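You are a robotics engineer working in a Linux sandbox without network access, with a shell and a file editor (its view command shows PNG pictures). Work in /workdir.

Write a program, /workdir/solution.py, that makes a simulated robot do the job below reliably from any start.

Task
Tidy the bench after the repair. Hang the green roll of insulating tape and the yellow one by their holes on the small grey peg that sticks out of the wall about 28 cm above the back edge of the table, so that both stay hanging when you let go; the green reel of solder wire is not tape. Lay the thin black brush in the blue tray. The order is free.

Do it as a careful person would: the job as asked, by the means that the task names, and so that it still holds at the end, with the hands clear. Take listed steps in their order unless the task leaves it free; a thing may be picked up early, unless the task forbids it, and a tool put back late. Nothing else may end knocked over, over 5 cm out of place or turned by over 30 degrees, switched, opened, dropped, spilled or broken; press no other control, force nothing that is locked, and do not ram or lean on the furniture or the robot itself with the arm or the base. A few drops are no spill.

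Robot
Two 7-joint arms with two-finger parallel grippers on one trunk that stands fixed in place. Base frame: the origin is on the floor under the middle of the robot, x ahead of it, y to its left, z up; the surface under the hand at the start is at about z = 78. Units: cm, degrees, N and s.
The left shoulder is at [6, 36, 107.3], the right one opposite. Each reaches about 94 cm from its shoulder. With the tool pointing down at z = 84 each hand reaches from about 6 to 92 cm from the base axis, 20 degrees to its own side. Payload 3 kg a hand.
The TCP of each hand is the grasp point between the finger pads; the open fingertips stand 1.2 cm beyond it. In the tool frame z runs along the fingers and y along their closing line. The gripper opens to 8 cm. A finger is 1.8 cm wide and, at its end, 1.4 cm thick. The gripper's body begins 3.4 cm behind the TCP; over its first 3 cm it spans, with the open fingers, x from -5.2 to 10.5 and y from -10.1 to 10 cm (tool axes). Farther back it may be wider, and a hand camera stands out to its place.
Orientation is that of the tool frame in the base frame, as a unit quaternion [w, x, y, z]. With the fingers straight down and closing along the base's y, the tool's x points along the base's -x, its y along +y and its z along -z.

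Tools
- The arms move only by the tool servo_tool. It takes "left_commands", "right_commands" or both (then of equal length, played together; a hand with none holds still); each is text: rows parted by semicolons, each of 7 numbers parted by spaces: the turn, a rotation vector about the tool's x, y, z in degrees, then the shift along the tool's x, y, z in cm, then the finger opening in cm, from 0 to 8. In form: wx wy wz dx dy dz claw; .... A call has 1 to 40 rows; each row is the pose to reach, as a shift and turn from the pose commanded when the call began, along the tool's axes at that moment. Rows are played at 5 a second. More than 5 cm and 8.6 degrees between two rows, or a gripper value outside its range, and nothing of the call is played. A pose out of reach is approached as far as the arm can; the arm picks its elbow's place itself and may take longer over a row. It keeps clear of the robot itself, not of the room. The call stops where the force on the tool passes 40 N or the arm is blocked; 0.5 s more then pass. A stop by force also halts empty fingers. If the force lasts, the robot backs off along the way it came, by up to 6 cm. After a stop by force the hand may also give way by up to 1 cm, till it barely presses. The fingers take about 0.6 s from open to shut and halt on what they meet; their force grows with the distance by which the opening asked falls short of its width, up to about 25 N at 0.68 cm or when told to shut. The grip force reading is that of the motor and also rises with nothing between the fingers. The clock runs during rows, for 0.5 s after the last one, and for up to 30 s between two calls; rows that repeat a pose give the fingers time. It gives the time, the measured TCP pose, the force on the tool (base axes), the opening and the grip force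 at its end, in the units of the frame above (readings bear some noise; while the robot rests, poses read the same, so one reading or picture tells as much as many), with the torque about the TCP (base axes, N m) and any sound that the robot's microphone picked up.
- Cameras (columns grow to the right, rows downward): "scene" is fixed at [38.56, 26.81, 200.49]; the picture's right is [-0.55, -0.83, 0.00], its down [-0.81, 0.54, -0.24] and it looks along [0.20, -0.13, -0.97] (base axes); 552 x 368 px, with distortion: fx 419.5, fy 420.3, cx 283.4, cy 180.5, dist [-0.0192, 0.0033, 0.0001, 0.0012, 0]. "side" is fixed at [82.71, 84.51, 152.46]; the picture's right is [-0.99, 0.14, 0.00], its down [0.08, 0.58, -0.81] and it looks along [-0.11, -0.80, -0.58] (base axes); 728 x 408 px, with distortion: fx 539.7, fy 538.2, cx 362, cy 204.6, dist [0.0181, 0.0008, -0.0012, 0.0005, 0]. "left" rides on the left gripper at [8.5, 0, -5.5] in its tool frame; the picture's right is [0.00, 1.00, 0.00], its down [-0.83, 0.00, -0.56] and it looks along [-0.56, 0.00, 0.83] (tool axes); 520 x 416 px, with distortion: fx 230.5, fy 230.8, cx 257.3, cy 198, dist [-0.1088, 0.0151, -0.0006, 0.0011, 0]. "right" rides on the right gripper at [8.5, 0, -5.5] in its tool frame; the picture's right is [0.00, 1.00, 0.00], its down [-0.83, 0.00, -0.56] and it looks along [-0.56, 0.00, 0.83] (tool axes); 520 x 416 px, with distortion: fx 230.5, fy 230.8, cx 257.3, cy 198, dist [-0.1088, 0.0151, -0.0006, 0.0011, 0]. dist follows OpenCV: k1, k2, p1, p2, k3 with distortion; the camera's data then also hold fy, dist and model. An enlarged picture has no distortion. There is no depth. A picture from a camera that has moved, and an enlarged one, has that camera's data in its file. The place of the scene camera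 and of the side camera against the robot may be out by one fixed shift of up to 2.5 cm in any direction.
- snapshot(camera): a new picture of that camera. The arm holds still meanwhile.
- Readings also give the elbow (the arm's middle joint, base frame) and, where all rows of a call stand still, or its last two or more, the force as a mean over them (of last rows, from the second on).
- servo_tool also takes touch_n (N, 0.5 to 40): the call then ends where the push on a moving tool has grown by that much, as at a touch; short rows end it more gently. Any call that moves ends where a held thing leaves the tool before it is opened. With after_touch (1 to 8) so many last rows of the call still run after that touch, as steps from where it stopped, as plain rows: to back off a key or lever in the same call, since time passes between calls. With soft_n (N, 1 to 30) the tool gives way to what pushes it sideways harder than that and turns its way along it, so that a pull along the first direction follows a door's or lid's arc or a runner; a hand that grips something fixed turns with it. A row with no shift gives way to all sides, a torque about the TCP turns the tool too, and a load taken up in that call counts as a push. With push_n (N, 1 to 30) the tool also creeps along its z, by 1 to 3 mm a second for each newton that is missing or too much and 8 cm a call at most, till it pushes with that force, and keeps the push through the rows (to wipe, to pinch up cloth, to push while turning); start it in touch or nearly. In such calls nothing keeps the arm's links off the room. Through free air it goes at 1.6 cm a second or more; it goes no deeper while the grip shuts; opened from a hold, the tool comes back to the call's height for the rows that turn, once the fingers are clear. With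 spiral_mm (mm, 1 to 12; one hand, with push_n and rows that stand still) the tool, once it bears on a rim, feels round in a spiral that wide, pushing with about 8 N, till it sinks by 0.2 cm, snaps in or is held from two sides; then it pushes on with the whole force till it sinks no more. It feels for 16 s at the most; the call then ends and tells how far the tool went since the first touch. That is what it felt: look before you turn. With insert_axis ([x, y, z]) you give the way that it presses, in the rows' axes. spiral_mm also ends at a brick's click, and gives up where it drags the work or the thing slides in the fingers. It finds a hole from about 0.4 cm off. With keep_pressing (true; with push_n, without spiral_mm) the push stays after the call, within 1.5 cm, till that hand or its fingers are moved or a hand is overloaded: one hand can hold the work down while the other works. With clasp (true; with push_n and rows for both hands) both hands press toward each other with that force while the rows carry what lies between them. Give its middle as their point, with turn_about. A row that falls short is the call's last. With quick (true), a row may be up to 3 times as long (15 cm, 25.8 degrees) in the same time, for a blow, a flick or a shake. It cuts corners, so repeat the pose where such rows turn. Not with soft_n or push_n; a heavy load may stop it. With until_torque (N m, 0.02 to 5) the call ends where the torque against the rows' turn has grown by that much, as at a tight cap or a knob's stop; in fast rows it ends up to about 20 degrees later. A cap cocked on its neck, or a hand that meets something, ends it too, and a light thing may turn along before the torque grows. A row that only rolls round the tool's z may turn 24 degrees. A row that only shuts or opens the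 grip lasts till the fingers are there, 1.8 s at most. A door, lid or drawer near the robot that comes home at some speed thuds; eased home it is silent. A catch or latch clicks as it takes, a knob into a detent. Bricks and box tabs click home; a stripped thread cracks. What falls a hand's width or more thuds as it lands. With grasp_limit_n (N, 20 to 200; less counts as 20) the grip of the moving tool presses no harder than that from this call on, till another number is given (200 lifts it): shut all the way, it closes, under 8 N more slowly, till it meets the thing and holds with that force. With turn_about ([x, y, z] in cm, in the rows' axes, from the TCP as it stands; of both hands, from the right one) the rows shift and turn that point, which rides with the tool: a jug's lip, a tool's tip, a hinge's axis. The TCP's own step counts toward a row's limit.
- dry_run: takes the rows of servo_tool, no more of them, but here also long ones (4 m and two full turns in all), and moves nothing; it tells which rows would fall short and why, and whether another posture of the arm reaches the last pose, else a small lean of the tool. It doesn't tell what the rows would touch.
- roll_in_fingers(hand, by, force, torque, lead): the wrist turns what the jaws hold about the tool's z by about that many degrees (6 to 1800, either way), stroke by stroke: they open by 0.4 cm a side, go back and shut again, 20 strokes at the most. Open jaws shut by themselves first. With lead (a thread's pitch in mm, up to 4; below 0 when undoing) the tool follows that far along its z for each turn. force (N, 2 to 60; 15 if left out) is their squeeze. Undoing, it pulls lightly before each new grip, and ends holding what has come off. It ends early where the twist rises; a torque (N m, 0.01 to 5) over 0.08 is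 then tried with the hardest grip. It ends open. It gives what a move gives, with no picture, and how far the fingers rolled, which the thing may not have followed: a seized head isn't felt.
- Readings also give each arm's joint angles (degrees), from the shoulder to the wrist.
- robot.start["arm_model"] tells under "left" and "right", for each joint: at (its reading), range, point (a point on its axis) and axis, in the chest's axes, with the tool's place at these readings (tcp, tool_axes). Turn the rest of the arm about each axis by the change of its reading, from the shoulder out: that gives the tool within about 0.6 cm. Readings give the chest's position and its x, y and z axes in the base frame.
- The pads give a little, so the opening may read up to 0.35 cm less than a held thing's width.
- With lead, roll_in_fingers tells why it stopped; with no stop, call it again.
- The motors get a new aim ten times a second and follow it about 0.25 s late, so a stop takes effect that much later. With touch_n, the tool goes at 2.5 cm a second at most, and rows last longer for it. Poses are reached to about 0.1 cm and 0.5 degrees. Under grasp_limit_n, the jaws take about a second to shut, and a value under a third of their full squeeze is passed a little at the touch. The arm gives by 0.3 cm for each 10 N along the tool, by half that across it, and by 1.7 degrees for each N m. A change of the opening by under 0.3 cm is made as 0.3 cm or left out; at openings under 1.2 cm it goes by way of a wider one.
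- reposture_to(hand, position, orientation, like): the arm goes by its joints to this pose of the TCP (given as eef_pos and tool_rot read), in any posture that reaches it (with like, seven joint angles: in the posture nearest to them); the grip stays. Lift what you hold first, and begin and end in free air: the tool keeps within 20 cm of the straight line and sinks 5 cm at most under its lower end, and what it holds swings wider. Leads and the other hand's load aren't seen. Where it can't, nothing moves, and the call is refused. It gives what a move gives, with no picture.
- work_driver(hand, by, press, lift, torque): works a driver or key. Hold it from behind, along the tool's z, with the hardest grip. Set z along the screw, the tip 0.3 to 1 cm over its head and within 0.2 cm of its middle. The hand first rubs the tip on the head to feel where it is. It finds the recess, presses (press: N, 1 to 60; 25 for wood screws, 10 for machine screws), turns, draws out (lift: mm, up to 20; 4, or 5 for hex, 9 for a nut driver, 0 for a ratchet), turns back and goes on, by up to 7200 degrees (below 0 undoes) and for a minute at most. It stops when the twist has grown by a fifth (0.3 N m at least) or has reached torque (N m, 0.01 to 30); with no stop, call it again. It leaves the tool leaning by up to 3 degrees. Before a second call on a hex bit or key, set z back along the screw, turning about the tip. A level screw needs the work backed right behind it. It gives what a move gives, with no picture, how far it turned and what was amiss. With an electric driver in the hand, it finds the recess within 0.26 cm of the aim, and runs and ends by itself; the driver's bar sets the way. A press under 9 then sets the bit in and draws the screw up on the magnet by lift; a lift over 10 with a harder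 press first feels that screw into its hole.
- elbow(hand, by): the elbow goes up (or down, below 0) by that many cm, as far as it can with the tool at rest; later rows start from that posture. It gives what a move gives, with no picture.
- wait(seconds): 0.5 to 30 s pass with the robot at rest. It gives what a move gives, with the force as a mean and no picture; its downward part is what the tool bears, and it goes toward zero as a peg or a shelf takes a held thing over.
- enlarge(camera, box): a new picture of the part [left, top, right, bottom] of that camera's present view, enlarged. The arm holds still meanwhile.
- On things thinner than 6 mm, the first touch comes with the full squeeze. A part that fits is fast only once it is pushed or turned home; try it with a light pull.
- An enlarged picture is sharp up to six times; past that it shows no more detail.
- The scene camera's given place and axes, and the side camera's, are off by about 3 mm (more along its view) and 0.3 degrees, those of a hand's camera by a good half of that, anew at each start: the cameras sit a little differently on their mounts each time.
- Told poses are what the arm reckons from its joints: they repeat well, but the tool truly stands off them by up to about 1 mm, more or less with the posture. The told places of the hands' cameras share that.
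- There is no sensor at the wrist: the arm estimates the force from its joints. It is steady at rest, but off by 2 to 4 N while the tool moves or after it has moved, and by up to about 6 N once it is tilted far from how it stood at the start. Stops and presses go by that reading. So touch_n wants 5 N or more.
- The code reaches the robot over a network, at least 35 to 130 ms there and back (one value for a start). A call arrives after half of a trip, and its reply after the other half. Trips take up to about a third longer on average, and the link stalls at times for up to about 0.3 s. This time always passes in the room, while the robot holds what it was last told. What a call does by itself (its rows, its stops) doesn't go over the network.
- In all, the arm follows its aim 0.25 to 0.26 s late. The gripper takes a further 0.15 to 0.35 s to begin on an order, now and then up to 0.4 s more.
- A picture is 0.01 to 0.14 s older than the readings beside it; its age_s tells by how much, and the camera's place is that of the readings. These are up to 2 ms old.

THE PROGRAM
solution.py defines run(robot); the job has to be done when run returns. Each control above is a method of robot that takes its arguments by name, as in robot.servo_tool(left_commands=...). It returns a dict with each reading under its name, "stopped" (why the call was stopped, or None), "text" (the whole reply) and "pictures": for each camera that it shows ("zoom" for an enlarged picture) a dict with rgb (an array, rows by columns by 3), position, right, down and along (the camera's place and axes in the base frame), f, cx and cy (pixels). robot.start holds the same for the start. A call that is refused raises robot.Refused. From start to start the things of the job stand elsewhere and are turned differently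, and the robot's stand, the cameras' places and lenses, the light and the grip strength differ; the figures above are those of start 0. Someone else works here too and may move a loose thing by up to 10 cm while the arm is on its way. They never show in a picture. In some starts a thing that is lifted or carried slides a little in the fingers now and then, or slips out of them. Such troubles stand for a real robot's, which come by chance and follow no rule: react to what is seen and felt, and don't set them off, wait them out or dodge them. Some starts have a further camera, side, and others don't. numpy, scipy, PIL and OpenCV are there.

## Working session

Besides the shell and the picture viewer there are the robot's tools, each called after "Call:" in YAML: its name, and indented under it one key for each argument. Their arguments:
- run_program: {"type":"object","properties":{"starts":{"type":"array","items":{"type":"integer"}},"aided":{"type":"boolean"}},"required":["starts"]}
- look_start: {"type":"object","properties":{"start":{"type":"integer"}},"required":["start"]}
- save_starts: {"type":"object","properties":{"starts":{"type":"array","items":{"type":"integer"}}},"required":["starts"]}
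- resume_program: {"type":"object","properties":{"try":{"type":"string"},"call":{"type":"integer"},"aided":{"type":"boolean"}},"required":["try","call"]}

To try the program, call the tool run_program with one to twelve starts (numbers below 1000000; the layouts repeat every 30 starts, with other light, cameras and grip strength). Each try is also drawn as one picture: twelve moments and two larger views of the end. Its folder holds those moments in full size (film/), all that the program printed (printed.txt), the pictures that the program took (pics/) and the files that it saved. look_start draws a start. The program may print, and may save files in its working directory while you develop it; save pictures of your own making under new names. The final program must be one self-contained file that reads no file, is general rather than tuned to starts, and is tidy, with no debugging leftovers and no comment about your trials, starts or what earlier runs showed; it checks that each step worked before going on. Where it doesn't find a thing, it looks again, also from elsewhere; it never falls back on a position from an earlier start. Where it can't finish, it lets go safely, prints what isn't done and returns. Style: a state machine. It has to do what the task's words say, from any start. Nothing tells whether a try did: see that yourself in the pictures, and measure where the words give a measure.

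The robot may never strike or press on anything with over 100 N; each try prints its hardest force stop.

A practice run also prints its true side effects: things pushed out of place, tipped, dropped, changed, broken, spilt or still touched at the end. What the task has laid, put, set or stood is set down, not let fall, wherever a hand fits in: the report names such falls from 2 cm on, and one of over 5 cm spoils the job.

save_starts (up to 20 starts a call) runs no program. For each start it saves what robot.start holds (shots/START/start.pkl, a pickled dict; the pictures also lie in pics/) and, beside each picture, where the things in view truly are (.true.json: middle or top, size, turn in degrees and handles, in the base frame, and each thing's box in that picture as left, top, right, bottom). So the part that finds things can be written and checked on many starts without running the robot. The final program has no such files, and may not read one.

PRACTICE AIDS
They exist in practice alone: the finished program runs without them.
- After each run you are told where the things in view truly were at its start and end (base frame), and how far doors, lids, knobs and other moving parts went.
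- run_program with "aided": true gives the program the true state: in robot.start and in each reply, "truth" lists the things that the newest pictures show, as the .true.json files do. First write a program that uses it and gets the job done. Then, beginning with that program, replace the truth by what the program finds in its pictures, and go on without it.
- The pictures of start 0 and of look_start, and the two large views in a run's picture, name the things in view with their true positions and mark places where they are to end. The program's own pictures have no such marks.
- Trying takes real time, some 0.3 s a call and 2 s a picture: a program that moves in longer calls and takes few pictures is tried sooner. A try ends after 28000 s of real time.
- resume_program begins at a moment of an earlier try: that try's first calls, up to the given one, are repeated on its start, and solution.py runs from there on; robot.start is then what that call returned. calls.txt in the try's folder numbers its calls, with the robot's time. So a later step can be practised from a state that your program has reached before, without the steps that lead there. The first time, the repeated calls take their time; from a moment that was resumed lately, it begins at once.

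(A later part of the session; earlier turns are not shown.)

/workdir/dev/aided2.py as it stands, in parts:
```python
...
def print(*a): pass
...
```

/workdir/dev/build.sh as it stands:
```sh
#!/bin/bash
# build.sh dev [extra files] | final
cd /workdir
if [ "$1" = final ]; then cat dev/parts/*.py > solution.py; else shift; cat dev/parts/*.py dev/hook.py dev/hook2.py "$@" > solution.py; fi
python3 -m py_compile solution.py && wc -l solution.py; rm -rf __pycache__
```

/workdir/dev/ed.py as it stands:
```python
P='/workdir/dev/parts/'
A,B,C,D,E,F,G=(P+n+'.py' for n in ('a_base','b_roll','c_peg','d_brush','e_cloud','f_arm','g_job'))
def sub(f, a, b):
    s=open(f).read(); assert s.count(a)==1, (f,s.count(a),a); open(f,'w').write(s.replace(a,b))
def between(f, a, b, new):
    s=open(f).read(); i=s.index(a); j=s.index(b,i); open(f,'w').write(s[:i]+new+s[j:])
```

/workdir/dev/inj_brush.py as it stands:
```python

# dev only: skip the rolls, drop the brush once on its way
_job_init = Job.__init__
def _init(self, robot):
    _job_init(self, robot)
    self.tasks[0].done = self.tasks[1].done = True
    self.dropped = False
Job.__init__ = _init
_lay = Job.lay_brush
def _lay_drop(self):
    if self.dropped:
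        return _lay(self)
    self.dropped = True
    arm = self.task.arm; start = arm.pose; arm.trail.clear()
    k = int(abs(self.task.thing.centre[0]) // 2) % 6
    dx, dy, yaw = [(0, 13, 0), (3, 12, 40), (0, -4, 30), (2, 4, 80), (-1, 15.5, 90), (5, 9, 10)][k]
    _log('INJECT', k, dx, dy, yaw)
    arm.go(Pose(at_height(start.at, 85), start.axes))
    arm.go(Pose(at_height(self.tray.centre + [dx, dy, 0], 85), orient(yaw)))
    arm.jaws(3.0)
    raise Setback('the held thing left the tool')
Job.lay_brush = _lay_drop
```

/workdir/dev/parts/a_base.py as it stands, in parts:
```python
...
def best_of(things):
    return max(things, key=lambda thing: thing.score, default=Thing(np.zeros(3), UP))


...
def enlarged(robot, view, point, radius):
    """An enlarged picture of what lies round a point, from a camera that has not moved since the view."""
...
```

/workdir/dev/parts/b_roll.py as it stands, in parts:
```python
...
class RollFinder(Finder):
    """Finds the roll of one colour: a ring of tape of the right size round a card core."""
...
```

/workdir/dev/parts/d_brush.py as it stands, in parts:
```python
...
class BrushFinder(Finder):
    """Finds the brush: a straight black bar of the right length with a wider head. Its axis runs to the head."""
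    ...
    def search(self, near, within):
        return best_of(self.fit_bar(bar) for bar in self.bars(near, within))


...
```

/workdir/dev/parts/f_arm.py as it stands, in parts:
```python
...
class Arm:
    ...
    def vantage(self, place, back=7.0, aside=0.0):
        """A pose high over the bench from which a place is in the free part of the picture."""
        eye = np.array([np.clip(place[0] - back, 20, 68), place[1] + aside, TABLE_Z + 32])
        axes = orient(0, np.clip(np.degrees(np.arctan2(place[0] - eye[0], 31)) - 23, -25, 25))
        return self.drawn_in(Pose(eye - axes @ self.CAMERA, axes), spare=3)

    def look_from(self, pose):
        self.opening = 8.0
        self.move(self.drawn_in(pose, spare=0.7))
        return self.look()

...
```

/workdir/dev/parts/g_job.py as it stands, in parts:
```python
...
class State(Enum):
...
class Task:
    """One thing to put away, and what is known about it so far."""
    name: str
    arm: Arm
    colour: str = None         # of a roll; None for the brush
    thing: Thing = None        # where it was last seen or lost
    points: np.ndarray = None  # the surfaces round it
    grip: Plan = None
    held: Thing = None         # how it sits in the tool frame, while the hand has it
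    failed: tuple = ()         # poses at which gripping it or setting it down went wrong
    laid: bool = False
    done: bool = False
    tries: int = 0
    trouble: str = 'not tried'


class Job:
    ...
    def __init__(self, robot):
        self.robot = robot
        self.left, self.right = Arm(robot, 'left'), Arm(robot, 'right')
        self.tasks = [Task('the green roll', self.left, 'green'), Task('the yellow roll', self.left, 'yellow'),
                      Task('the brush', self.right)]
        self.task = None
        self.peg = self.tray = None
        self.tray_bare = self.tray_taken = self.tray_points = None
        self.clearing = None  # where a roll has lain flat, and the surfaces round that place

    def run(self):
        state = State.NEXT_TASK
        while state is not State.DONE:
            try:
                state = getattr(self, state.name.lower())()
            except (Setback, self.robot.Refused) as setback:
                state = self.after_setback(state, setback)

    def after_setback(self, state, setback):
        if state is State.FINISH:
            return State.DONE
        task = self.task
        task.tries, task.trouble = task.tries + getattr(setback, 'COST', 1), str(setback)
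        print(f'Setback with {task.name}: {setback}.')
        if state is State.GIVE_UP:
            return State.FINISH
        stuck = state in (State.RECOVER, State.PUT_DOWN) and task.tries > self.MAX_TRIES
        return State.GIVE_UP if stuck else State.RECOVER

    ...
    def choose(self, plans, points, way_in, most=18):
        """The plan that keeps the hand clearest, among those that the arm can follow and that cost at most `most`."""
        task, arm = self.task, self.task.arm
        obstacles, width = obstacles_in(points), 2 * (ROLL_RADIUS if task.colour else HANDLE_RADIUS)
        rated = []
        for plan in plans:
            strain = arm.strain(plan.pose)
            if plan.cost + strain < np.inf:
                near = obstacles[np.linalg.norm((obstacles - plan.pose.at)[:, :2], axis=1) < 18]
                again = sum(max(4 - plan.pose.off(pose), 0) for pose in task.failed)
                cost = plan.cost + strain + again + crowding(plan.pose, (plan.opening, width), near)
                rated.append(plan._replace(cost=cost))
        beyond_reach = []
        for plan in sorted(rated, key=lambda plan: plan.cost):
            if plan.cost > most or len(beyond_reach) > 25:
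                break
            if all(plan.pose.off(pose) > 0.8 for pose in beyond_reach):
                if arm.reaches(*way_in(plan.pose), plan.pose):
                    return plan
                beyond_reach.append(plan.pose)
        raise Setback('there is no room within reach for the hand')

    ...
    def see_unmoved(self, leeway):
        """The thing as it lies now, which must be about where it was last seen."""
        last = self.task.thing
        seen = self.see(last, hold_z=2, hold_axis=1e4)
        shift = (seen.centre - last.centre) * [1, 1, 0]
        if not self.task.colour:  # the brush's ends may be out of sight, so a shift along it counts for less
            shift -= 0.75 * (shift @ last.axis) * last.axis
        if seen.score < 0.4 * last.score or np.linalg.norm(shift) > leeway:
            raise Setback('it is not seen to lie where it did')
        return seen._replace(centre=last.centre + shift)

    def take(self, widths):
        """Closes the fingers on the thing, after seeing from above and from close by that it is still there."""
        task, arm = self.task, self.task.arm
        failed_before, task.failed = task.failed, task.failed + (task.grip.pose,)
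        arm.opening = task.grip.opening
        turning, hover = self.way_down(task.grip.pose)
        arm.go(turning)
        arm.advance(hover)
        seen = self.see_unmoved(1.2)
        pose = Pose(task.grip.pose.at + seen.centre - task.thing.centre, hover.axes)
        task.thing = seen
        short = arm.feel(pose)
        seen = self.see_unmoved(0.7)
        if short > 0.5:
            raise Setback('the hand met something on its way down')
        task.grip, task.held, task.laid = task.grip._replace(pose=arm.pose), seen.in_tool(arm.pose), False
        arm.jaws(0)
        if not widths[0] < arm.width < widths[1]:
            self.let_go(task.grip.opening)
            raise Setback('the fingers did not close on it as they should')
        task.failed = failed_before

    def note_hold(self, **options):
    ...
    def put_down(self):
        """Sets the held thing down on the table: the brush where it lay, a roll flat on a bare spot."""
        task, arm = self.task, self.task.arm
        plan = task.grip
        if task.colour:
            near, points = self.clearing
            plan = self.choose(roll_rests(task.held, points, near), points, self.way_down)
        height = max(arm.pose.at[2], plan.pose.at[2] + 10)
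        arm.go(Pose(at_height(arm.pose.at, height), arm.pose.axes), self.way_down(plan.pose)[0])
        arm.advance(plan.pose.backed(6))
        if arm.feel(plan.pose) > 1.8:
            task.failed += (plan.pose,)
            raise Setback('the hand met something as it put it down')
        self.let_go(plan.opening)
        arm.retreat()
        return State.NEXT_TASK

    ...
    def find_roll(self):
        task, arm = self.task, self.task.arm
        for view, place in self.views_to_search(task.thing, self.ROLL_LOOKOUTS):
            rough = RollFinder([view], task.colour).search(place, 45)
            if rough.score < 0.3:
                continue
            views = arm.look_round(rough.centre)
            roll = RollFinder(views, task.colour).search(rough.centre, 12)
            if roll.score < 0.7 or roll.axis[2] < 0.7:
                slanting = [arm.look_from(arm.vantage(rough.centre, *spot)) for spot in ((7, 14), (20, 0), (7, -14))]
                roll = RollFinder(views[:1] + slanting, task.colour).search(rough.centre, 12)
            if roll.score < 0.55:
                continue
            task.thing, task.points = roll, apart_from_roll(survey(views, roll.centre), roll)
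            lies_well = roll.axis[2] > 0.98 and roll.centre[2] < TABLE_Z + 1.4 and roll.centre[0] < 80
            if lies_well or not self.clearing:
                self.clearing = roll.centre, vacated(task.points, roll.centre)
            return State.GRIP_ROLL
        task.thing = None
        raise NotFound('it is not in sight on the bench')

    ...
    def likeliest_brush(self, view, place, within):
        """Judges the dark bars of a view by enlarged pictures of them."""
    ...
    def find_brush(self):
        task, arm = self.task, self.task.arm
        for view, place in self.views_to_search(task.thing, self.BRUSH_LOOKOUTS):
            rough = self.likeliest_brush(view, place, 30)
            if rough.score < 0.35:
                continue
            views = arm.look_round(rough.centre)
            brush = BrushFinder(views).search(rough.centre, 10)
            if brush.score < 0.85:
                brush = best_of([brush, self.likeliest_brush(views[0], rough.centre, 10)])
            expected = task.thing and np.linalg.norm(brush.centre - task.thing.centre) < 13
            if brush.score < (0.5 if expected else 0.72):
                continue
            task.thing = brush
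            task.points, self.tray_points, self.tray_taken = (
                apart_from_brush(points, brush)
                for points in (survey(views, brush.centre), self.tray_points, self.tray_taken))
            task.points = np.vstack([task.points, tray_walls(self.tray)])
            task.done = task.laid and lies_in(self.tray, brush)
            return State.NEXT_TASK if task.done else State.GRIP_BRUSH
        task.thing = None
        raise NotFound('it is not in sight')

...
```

```bash
cd /workdir; for s in 16:17 37:12 10:24; do echo == $s; sed -n '/INJECT/,$p' runs/014_start${s%:*}/log.txt | grep -E "found|plan|see |SETBACK|stopped|truth.*anti" | awk '/truth/{t=$0;next} /found|SETBACK/{print t} {print}' | sed -E 's/ \[(-?[0-9]+, ){6}-?[0-9]+\]//; s/ +/ /g; s/stopped in row.*/STOP/' | tail -n +3 | head -${s#*:} | cut -c1-100; done; grep -B5 "fell short" runs/014_start10/log.txt | grep servo | cut -c1-130
```

```text
== 16:17
 truth anti[35.5, -28.0, 80.7]/-171/11
 found [ 35.56 -27.82 80.53] [-0.97 -0.15 -0.2 ] 0.97
 plan [ 38.83 -27.3 81.83] yaw 9 z [ 0.2 0.03 -0.98] 2.2 cost 1.47
 see [ 36.12 -27.7 80.55] [-0.97 -0.15 -0.2 ] 0.79 tool [2.89 0. 9.71]
 see [ 35.46 -27.76 80.5 ] [-0.97 -0.14 -0.2 ] 0.23 tool [3.83 0.16 0.48]
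 truth anti[35.5, -28.0, 80.7]/-171/11
!! SETBACK GRIP_BRUSH it is not seen to lie where it did
 truth anti[35.5, -28.0, 80.7]/-171/11
 found [ 35.61 -27.81 80.61] [-0.97 -0.15 -0.19] 0.96
 plan [ 36.96 -27.59 81.48] yaw 9 z [ 0.18 0.03 -0.98] 2.2 cost 3.1
 see [ 35.64 -27.79 80.61] [-0.97 -0.15 -0.19] 0.94 tool [1.27 0.03 9.64]
 see [ 35.6 -27.76 80.71] [-0.97 -0.15 -0.19] 0.32 tool [1.57 0.09 0.49]
 truth anti[35.5, -28.0, 80.7]/-171/11
!! SETBACK GRIP_BRUSH it is not seen to lie where it did
 truth anti[35.5, -28.0, 80.7]/-171/11
 found [ 35.63 -27.83 80.57] [-0.97 -0.15 -0.17] 0.96
 plan [ 40.32 -27.1 82.43] yaw 9 z [ 0.17 0.03 -0.98] 2.2 cost 6.73
== 37:12
 truth anti[36.5, -27.1, 81.1]/-150/80
 found [ 36.82 -27.53 78.8 ] [-0.87 -0.49 -0. ] 0.69
 plan [ 34.81 -28.65 79.8 ] yaw 29 z [ 0. 0. -1.] 2.2 cost 6.48
 see [ 36.85 -27.26 78.79] [-0.88 -0.47 0. ] 0.6 tool [-2.47 0.15 10.02]
 #82 servo r 113.0 [34.78, -28.43, 79.91] w 2.19 F [-0.2, 0.1, 1.2] STOP
 see [ 37.03 -27.28 78.81] [-0.86 -0.52 0. ] 0.69 tool [-2.53 -0.1 1.1 ]
 see [ 36.66 -27.02 83.45] [-0.88 -0.48 0. ] 0.6 tool [-2.36 0.36 1.09]
 plan [ 31.6 -34.4 79.65] yaw -45 z [ 0. 0. -1.] 1.9 cost 2.67
 truth anti[33.6, -35.7, 88.5]/135/91
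!! SETBACK LAY_BRUSH the hand met something on its way into the tray
 truth anti[36.5, -27.0, 81.1]/-151/83
 found [ 36.85 -27.59 78.8 ] [-0.89 -0.45 -0. ] 0.68
== 10:24
 truth anti[34.6, -32.5, 79.4]/-96/2
 found [ 34.37 -35.53 78.8 ] [-0.07 -1. -0. ] 0.66
 plan [ 34.48 -34.04 79.4 ] yaw 86 z [ 0. 0. -1.] 3.6 cost 3.37
 see [ 34.2 -35.52 78.81] [-0.1 -0.99 -0. ] 0.81 tool [1.54 0.16 9.68]
 see [ 34.21 -35.26 78.83] [-0.11 -0.99 -0. ] 0.71 tool [1.25 0.12 2.76]
 truth anti[34.6, -32.5, 79.4]/-96/2
!! SETBACK GRIP_BRUSH the hand met something on its way down
 truth anti[34.6, -32.5, 79.4]/-96/2
 found [ 34.34 -35.67 78.8 ] [-0.1 -1. -0. ] 0.71
 plan [ 34.49 -34.17 79.4 ] yaw -96 z [ 0. 0. -1.] 3.6 cost 3.31
 truth anti[34.6, -32.5, 79.4]/-96/2
!! SETBACK GRIP_BRUSH the right hand fell short of its aim
 truth anti[34.6, -32.5, 79.4]/-96/2
 found [ 34.58 -32.96 78.8 ] [-0.11 -0.99 0. ] 0.86
 plan [ 35.32 -26.5 79.4 ] yaw 83 z [-0. -0. -1.] 3.6 cost 2.8
 see [ 34.43 -32.89 78.79] [-0.12 -0.99 0. ] 0.3 tool [6.3 0.19 9.64]
 truth anti[34.6, -32.5, 79.4]/-96/2
!! SETBACK GRIP_BRUSH it is not seen to lie where it did
 truth anti[34.6, -32.5, 79.4]/-96/2
 found [ 34.57 -33.15 78.8 ] [-0.12 -0.99 -0. ] 0.9
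 plan [ 34.98 -29.67 79.8 ] yaw 83 z [ 0. 0. -1.] 2.2 cost 4.85
 see [ 34.43 -32.95 78.8 ] [-0.13 -0.99 0. ] 0.49 tool [ 3.32 0.18 10.05]
 #181 servo r 235.5 [34.86, -29.62, 79.89] w 2.17 F [-1.5, -0.9, 3.3] STOP
 see [ 34.51 -32.94 78.86] [-0.12 -0.99 0. ] 0.43 tool [ 3.34 -0.05 1.04]
  #112 servo r 146.3 [34.46, -34.24, 94.37] w 3.65 [16, -38, -17, 174, -15, 44, 110] F [-0.5, -2.3, -0.3] 
  #113 servo r 147.3 [34.63, -34.14, 92.31] w 3.65 [28, -36, -32, 174, -29, 42, 119] F [-0.5, -0.4, 1.0] 
  #114 servo r 148.1 [34.73, -34.2, 91.4] w 3.65 [28, -34, -33, 174, -29, 40, 119] F [-0.4, -0.5, 1.1] 
```

```bash
cd /workdir; python3 - <<'E'
exec(open('dev/ed.py').read())
sub(G,"    failed: tuple = ()         # poses at which gripping it or setting it down went wrong\n","    failed: tuple = ()         # the last poses at which gripping it or setting it down went wrong\n")
sub(G,"        self.task = None\n","        self.task = None\n        self.attempt = None   # the pose that the present state has chosen\n")
sub(G,"""        while state is not State.DONE:
            try:
""","""        while state is not State.DONE:
            self.attempt = None
            try:
""")
sub(G,"""        print(f'Setback with""","""        if self.attempt:
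            task.failed = task.failed[-3:] + (self.attempt,)
        print(f'Setback with""")
sub(G,"""plan.pose):
                    return plan
""","""plan.pose):
                    self.attempt = plan.pose
                    return plan
""")
sub(G,"        failed_before, task.failed = task.failed, task.failed + (task.grip.pose,)\n","")
sub(G,"        task.failed = failed_before\n","")
s=open(G).read(); assert s.count("            task.failed += (plan.pose,)\n")==2
open(G,'w').write(s.replace("            task.failed += (plan.pose,)\n",""))
sub(G,"seen.score < 0.4 * last.score","seen.score < 0.2 * last.score")
sub(G,"""                brush = best_of([brush, self.likeliest_brush(views[0], rough.centre, 10)])
""","""                closer = [enlarged(self.robot, view, rough.centre, 12) for view in arm.look_aslant(rough.centre, 8)]
                brush = best_of([brush, BrushFinder(closer).search(rough.centre, 6)])
""")
sub(G,"""                slanting = [arm.look_from(arm.vantage(rough.centre, *spot)) for spot in ((7, 14), (20, 0), (7, -14))]
                roll = RollFinder(views[:1] + slanting, task.colour).search(rough.centre, 12)
""","""                roll = RollFinder([views[0], *arm.look_aslant(rough.centre, 14)], task.colour).search(rough.centre, 12)
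""")
open(F,'a').write('''
    def look_aslant(self, place, apart):
        """Views of a place from spots further apart, each given while the hand is still there."""
        for back, aside in (7, apart), (7 + apart, 0), (7, -apart):
            yield self.look_from(self.vantage(place, back, aside))
''')
E
awk 'length>120{print FILENAME": "FNR}' dev/parts/*.py; bash dev/build.sh dev dev/inj_brush.py
```

```text
1500 solution.py
```

Call:
run_program:
  starts: [16,37,10]
  aided: true

```text
start 16: the program ran to its end; ended at 119 s after 98 calls; force stops 0; side effects: none; picture: runs/015_start16/film.png
truly, at the start (base frame, cm): insulating tape middle [74.5, 16.5, 78.9], turned -90.0 degrees; tape peg top [101.0, 25.0, 106.5], turned -90.0 degrees; insulating tape middle [66.5, 16.0, 78.9], turned -90.0 degrees; anti-static brush middle [35.2, 0.8, 78.7], turned -133.0 degrees; parts tray top [32.0, -37.0, 78.3], turned 0.0 degrees; heating plate middle [56.0, 33.5, 81.5], turned -90.0 degrees; spray bottle trigger middle [92.5, 40.7, 100.5], turned to -0.0 degrees (shut 0.0, open 20.0); heating plate dial middle [48.6, 27.3, 81.1], turned to 0.0 degrees (shut 0.0, open 270.0); glue spreader middle [56.8, -26.1, 78.6], turned -88.0 degrees; yellow and red screwdriver middle [58.8, -9.3, 80.8], turned -75.0 degrees; brown leather phone sleeve middle [66.6, -24.5, 78.2], turned -102.0 degrees; press crank middle [81.5, 49.9, 90.2], turned to 0.0 degrees (shut 0.0, open 1440.0); cell tester slider middle [52.3, 19.4, 80.7], slid to -0.0 (shut 0.0, open 0.4); remote exit key middle [61.5, -12.2, 79.7], slid to -0.0 (shut 0.0, open 0.1); remote play key middle [64.2, -11.8, 79.7], slid to -0.0 (shut 0.0, open 0.1); screen glue pot middle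 [66.5, -35.5, 78.6], turned -90.0 degrees
truly, at the end (base frame, cm): insulating tape middle [74.5, 16.5, 78.9], turned -90.0 degrees; tape peg top [101.0, 25.0, 106.5], turned -90.0 degrees; insulating tape middle [66.5, 16.0, 78.9], turned -90.0 degrees; anti-static brush middle [32.4, -34.5, 79.0], turned 150.0 degrees; parts tray top [32.0, -37.0, 78.3], turned 0.0 degrees; ultrasonic bath lid middle [57.6, 65.0, 90.1], turned to -0.0 degrees (shut 0.0, open 105.0); heating plate middle [56.0, 33.5, 81.5], turned -90.0 degrees; charger start key middle [47.3, -46.3, 79.7], slid to -0.0 (shut 0.0, open 0.2); battery charger middle [53.5, -43.5, 79.9], turned -90.0 degrees; heating plate dial middle [48.6, 27.3, 81.1], turned to 0.0 degrees (shut 0.0, open 270.0); spare phone battery middle [50.0, -34.4, 78.2], turned -88.0 degrees; green circuit board middle [49.5, 50.5, 78.1], turned -10.0 degrees; ultrasonic bath start key middle [52.0, 60.2, 81.5], slid to -0.0 (shut 0.0, open 0.2); soldering iron middle [62.4, -58.5, 82.1], turned 90.0 degrees; soldering iron lead middle [58.8, -52.6, 78.8]; polishing sponge middle [33.0, 45.0, 78.9]
truly, parts that move: spray bottle trigger turns from 0 (shut) to 20 (open) degrees: -0 at the start, -0 to -0 on the way, -0 at the end; heating plate dial turns from 0 (shut) to 270 (open) degrees: 0 at the start, 0 to 0 on the way, 0 at the end; press crank turns from 0 (shut) to 1440 (open) degrees: 0 at the start, 0 to 0 on the way, 0 at the end; cell tester slider slides from 0 (shut) to 4 (open) mm: -0 at the start, -0 to -0 on the way, -0 at the end; remote exit key slides from 0 (shut) to 1 (open) mm: -0 at the start, -0 to -0 on the way, -0 at the end; remote play key slides from 0 (shut) to 1 (open) mm: -0 at the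 start, -0 to -0 on the way, -0 at the end; ultrasonic bath lid turns from 0 (shut) to 105 (open) degrees: -0 at the start, -0 to -0 on the way, -0 at the end; ultrasonic bath start key slides from 0 (shut) to 2 (open) mm: -0 at the start, -0 to -0 on the way, -0 at the end
Setback with the brush: the held thing left the tool.

start 37: the program ran to its end; ended at 113 s after 84 calls; force stops 0; side effects: none; picture: runs/015_start37/film.png
truly, at the start (base frame, cm): insulating tape middle [74.6, 17.4, 78.9], turned -82.0 degrees; tape peg top [101.0, 25.0, 106.5], turned -90.0 degrees; insulating tape middle [66.5, 16.0, 78.9], turned -90.0 degrees; anti-static brush middle [26.4, 12.1, 78.7], turned -178.0 degrees; parts tray top [32.0, -37.0, 78.3], turned 0.0 degrees; yellow and red screwdriver middle [58.8, -9.3, 80.8], turned -75.0 degrees; remote guide key middle [66.1, -9.8, 79.7], slid to -0.0 (shut 0.0, open 0.1); remote up arrow key middle [63.7, -10.3, 79.7], slid to -0.0 (shut 0.0, open 0.1); remote play key middle [64.2, -11.9, 79.7], slid to -0.0 (shut 0.0, open 0.1); remote ok key middle [62.6, -10.4, 79.7], slid to -0.0 (shut 0.0, open 0.1); remote menu key middle [63.8, -8.4, 79.7], slid to -0.0 (shut 0.0, open 0.1); remote right arrow key middle [62.8, -11.4, 79.7], slid to -0.0 (shut 0.0, open 0.1); remote left arrow key middle [62.5, -9.3, 79.7], slid to -0.0 (shut 0.0, open 0.1); remote down arrow key middle [61.6, -10.5, 79.7], slid to -0.0 (shut 0.0, open 0.1); remote exit key middle [61.5, -12.2, 79.7], slid to -0.0 (shut 0.0, open 0.1); remote back key middle [61.1, -8.7, 79.7], slid to -0.0 (shut 0.0, open 0.1)
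truly, at the end (base frame, cm): insulating tape middle [74.6, 17.4, 78.9], turned -82.0 degrees; tape peg top [101.0, 25.0, 106.5], turned -90.0 degrees; insulating tape middle [66.5, 16.0, 78.9], turned -90.0 degrees; anti-static brush middle [32.1, -35.7, 79.1], turned -165.0 degrees; parts tray top [31.6, -37.4, 78.3], turned -1.0 degrees; ultrasonic bath lid middle [57.6, 65.0, 90.1], turned to -0.0 degrees (shut 0.0, open 105.0); heating plate middle [56.0, 33.5, 81.5], turned -90.0 degrees; charger start key middle [47.3, -46.3, 79.7], slid to -0.0 (shut 0.0, open 0.2); battery charger middle [53.5, -43.5, 79.9], turned -90.0 degrees; heating plate dial middle [48.6, 27.3, 81.1], turned to 0.0 degrees (shut 0.0, open 270.0); spare phone battery middle [50.0, -34.4, 78.2], turned -88.0 degrees; green circuit board middle [49.5, 50.5, 78.1], turned -10.0 degrees; ultrasonic bath start key middle [52.0, 60.2, 81.5], slid to -0.0 (shut 0.0, open 0.2); soldering iron middle [62.4, -58.5, 82.1], turned 90.0 degrees; polishing sponge middle [33.0, 45.0, 78.9]; soldering iron lead middle [58.8, -52.6, 78.8]
truly, parts that move: remote guide key slides from 0 (shut) to 1 (open) mm: -0 at the start, -0 to -0 on the way, -0 at the end; remote up arrow key slides from 0 (shut) to 1 (open) mm: -0 at the start, -0 to -0 on the way, -0 at the end; remote play key slides from 0 (shut) to 1 (open) mm: -0 at the start, -0 to -0 on the way, -0 at the end; remote ok key slides from 0 (shut) to 1 (open) mm: -0 at the start, -0 to -0 on the way, -0 at the end; remote menu key slides from 0 (shut) to 1 (open) mm: -0 at the start, -0 to -0 on the way, -0 at the end; remote right arrow key slides from 0 (shut) to 1 (open) mm: -0 at the start, -0 to -0 on the way, -0 at the end; remote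 left arrow key slides from 0 (shut) to 1 (open) mm: -0 at the start, -0 to -0 on the way, -0 at the end; remote down arrow key slides from 0 (shut) to 1 (open) mm: -0 at the start, -0 to -0 on the way, -0 at the end
Setback with the brush: the held thing left the tool.

start 10: the program ran to its end; ended at 1054 s after 919 calls; force stops 2, the hardest at 40 N; side effects: spare cell was pushed out of place; picture: runs/015_start10/film.png
truly, at the start (base frame, cm): insulating tape middle [74.2, 19.7, 78.9], turned 89.0 degrees; tape peg top [101.0, 25.0, 106.5], turned -90.0 degrees; insulating tape middle [66.5, 16.0, 78.9], turned -90.0 degrees; anti-static brush middle [30.3, -2.9, 78.7], turned -41.0 degrees; parts tray top [32.0, -37.0, 78.3], turned 0.0 degrees; yellow and red screwdriver middle [58.8, -9.3, 80.8], turned -75.0 degrees; remote number zero key middle [52.5, -11.4, 79.7], slid to -0.0 (shut 0.0, open 0.1); remote number eight key middle [53.6, -11.2, 79.7], slid to -0.0 (shut 0.0, open 0.1); remote list key middle [52.3, -9.8, 79.7], slid to -0.0 (shut 0.0, open 0.1); remote last key middle [52.7, -13.0, 79.7], slid to -0.0 (shut 0.0, open 0.1); remote number seven key middle [53.4, -9.7, 79.7], slid to -0.0 (shut 0.0, open 0.1); remote number nine key middle [53.8, -12.8, 79.7], slid to -0.0 (shut 0.0, open 0.1); remote number five key middle [54.7, -11.1, 79.7], slid to -0.0 (shut 0.0, open 0.1); remote number four key middle [54.6, -9.5, 79.7], slid to -0.0 (shut 0.0, open 0.1); remote number six key middle [54.9, -12.7, 79.7], slid to -0.0 (shut 0.0, open 0.1); remote number two key middle [55.9, -11.0, 79.7], slid to -0.0 (shut 0.0, open 0.1)
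truly, at the end (base frame, cm): insulating tape middle [74.2, 19.7, 78.9], turned 89.0 degrees; tape peg top [101.0, 25.0, 106.5], turned -90.0 degrees; insulating tape middle [66.5, 16.0, 78.9], turned -90.0 degrees; anti-static brush middle [31.6, -21.9, 78.6], turned -4.0 degrees; parts tray top [32.4, -35.7, 78.3], turned -4.0 degrees; ultrasonic bath lid middle [57.6, 65.0, 90.1], turned to -0.0 degrees (shut 0.0, open 105.0); heating plate middle [56.0, 33.5, 81.5], turned -90.0 degrees; charger start key middle [47.3, -46.3, 79.7], slid to -0.0 (shut 0.0, open 0.2); battery charger middle [53.5, -43.5, 79.9], turned -90.0 degrees; heating plate dial middle [48.6, 27.3, 81.1], turned to 0.0 degrees (shut 0.0, open 270.0); spare phone battery middle [50.0, -34.4, 78.2], turned -88.0 degrees; spare phone battery middle [38.1, -44.6, 78.6], turned -4.0 degrees; green circuit board middle [49.5, 50.5, 78.1], turned -10.0 degrees; ultrasonic bath start key middle [52.0, 60.2, 81.5], slid to -0.0 (shut 0.0, open 0.2); soldering iron middle [62.4, -58.5, 82.1], turned 90.0 degrees; polishing sponge middle [33.0, 45.0, 78.9]
truly, parts that move: remote number zero key slides from 0 (shut) to 1 (open) mm: -0 at the start, -0 to -0 on the way, -0 at the end; remote number eight key slides from 0 (shut) to 1 (open) mm: -0 at the start, -0 to -0 on the way, -0 at the end; remote list key slides from 0 (shut) to 1 (open) mm: -0 at the start, -0 to -0 on the way, -0 at the end; remote last key slides from 0 (shut) to 1 (open) mm: -0 at the start, -0 to -0 on the way, -0 at the end; remote number seven key slides from 0 (shut) to 1 (open) mm: -0 at the start, -0 to -0 on the way, -0 at the end; remote number nine key slides from 0 (shut) to 1 (open) mm: -0 at the start, -0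 to -0 on the way, -0 at the end; remote number five key slides from 0 (shut) to 1 (open) mm: -0 at the start, -0 to -0 on the way, -0 at the end; remote number four key slides from 0 (shut) to 1 (open) mm: -0 at the start, -0 to -0 on the way, -0 at the end
Setback with the brush: it is not seen to lie where it did.
Setback with the brush: the held thing left the tool.
Setback with the brush: the hand met something on its way down.
Setback with the brush: the hand met something on its way down.
Setback with the brush: the hand met something on its way down.
Setback with the brush: the hand met something on its way down.
Setback with the brush: the hand met something on its way down.
Setback with the brush: the hand met something on its way down.
Setback with the brush: the hand met something on its way down.
Setback with the brush: the hand met something on its way down.
Setback with the brush: the hand met something on its way down.
Setback with the brush: the hand met something on its way down.
Setback with the brush: the hand met something on its way down.
Setback with the brush: the hand met something on its way down.
Setback with the brush: the hand met something on its way down.
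Setback with the brush: there is no room within reach for the hand.
Setback with the brush: there is no room within reach for the hand.
Setback with the brush: the hand met something on its way down.
Setback with the brush: the tray is no longer where it was seen.
Setback with the brush: the tray is no longer where it was seen.
Not done: the brush is not put away (the tray is no longer where it was seen).
```

```bash
cd /workdir; wc -l dev/parts/*.py; cat dev/build.sh; cat dev/inj_brush.py
```

```text
  290 dev/parts/a_base.py
   94 dev/parts/b_roll.py
   85 dev/parts/c_peg.py
  124 dev/parts/d_brush.py
  203 dev/parts/e_cloud.py
  160 dev/parts/f_arm.py
  453 dev/parts/g_job.py
 1409 total
#!/bin/bash
# build.sh dev [extra files] | final
cd /workdir
if [ "$1" = final ]; then cat dev/parts/*.py > solution.py; else shift; cat dev/parts/*.py dev/hook.py dev/hook2.py "$@" > solution.py; fi
python3 -m py_compile solution.py && wc -l solution.py; rm -rf __pycache__

# dev only: skip the rolls, drop the brush once on its way
_job_init = Job.__init__
def _init(self, robot):
    _job_init(self, robot)
    self.tasks[0].done = self.tasks[1].done = True
    self.dropped = False
Job.__init__ = _init
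_lay = Job.lay_brush
def _lay_drop(self):
    if self.dropped:
        return _lay(self)
    self.dropped = True
    arm = self.task.arm; start = arm.pose; arm.trail.clear()
    k = int(abs(self.task.thing.centre[0]) // 2) % 6
    dx, dy, yaw = [(0, 13, 0), (3, 12, 40), (0, -4, 30), (2, 4, 80), (-1, 15.5, 90), (5, 9, 10)][k]
    _log('INJECT', k, dx, dy, yaw)
    arm.go(Pose(at_height(start.at, 85), start.axes))
    arm.go(Pose(at_height(self.tray.centre + [dx, dy, 0], 85), orient(yaw)))
    arm.jaws(3.0)
    raise Setback('the held thing left the tool')
Job.lay_brush = _lay_drop
```

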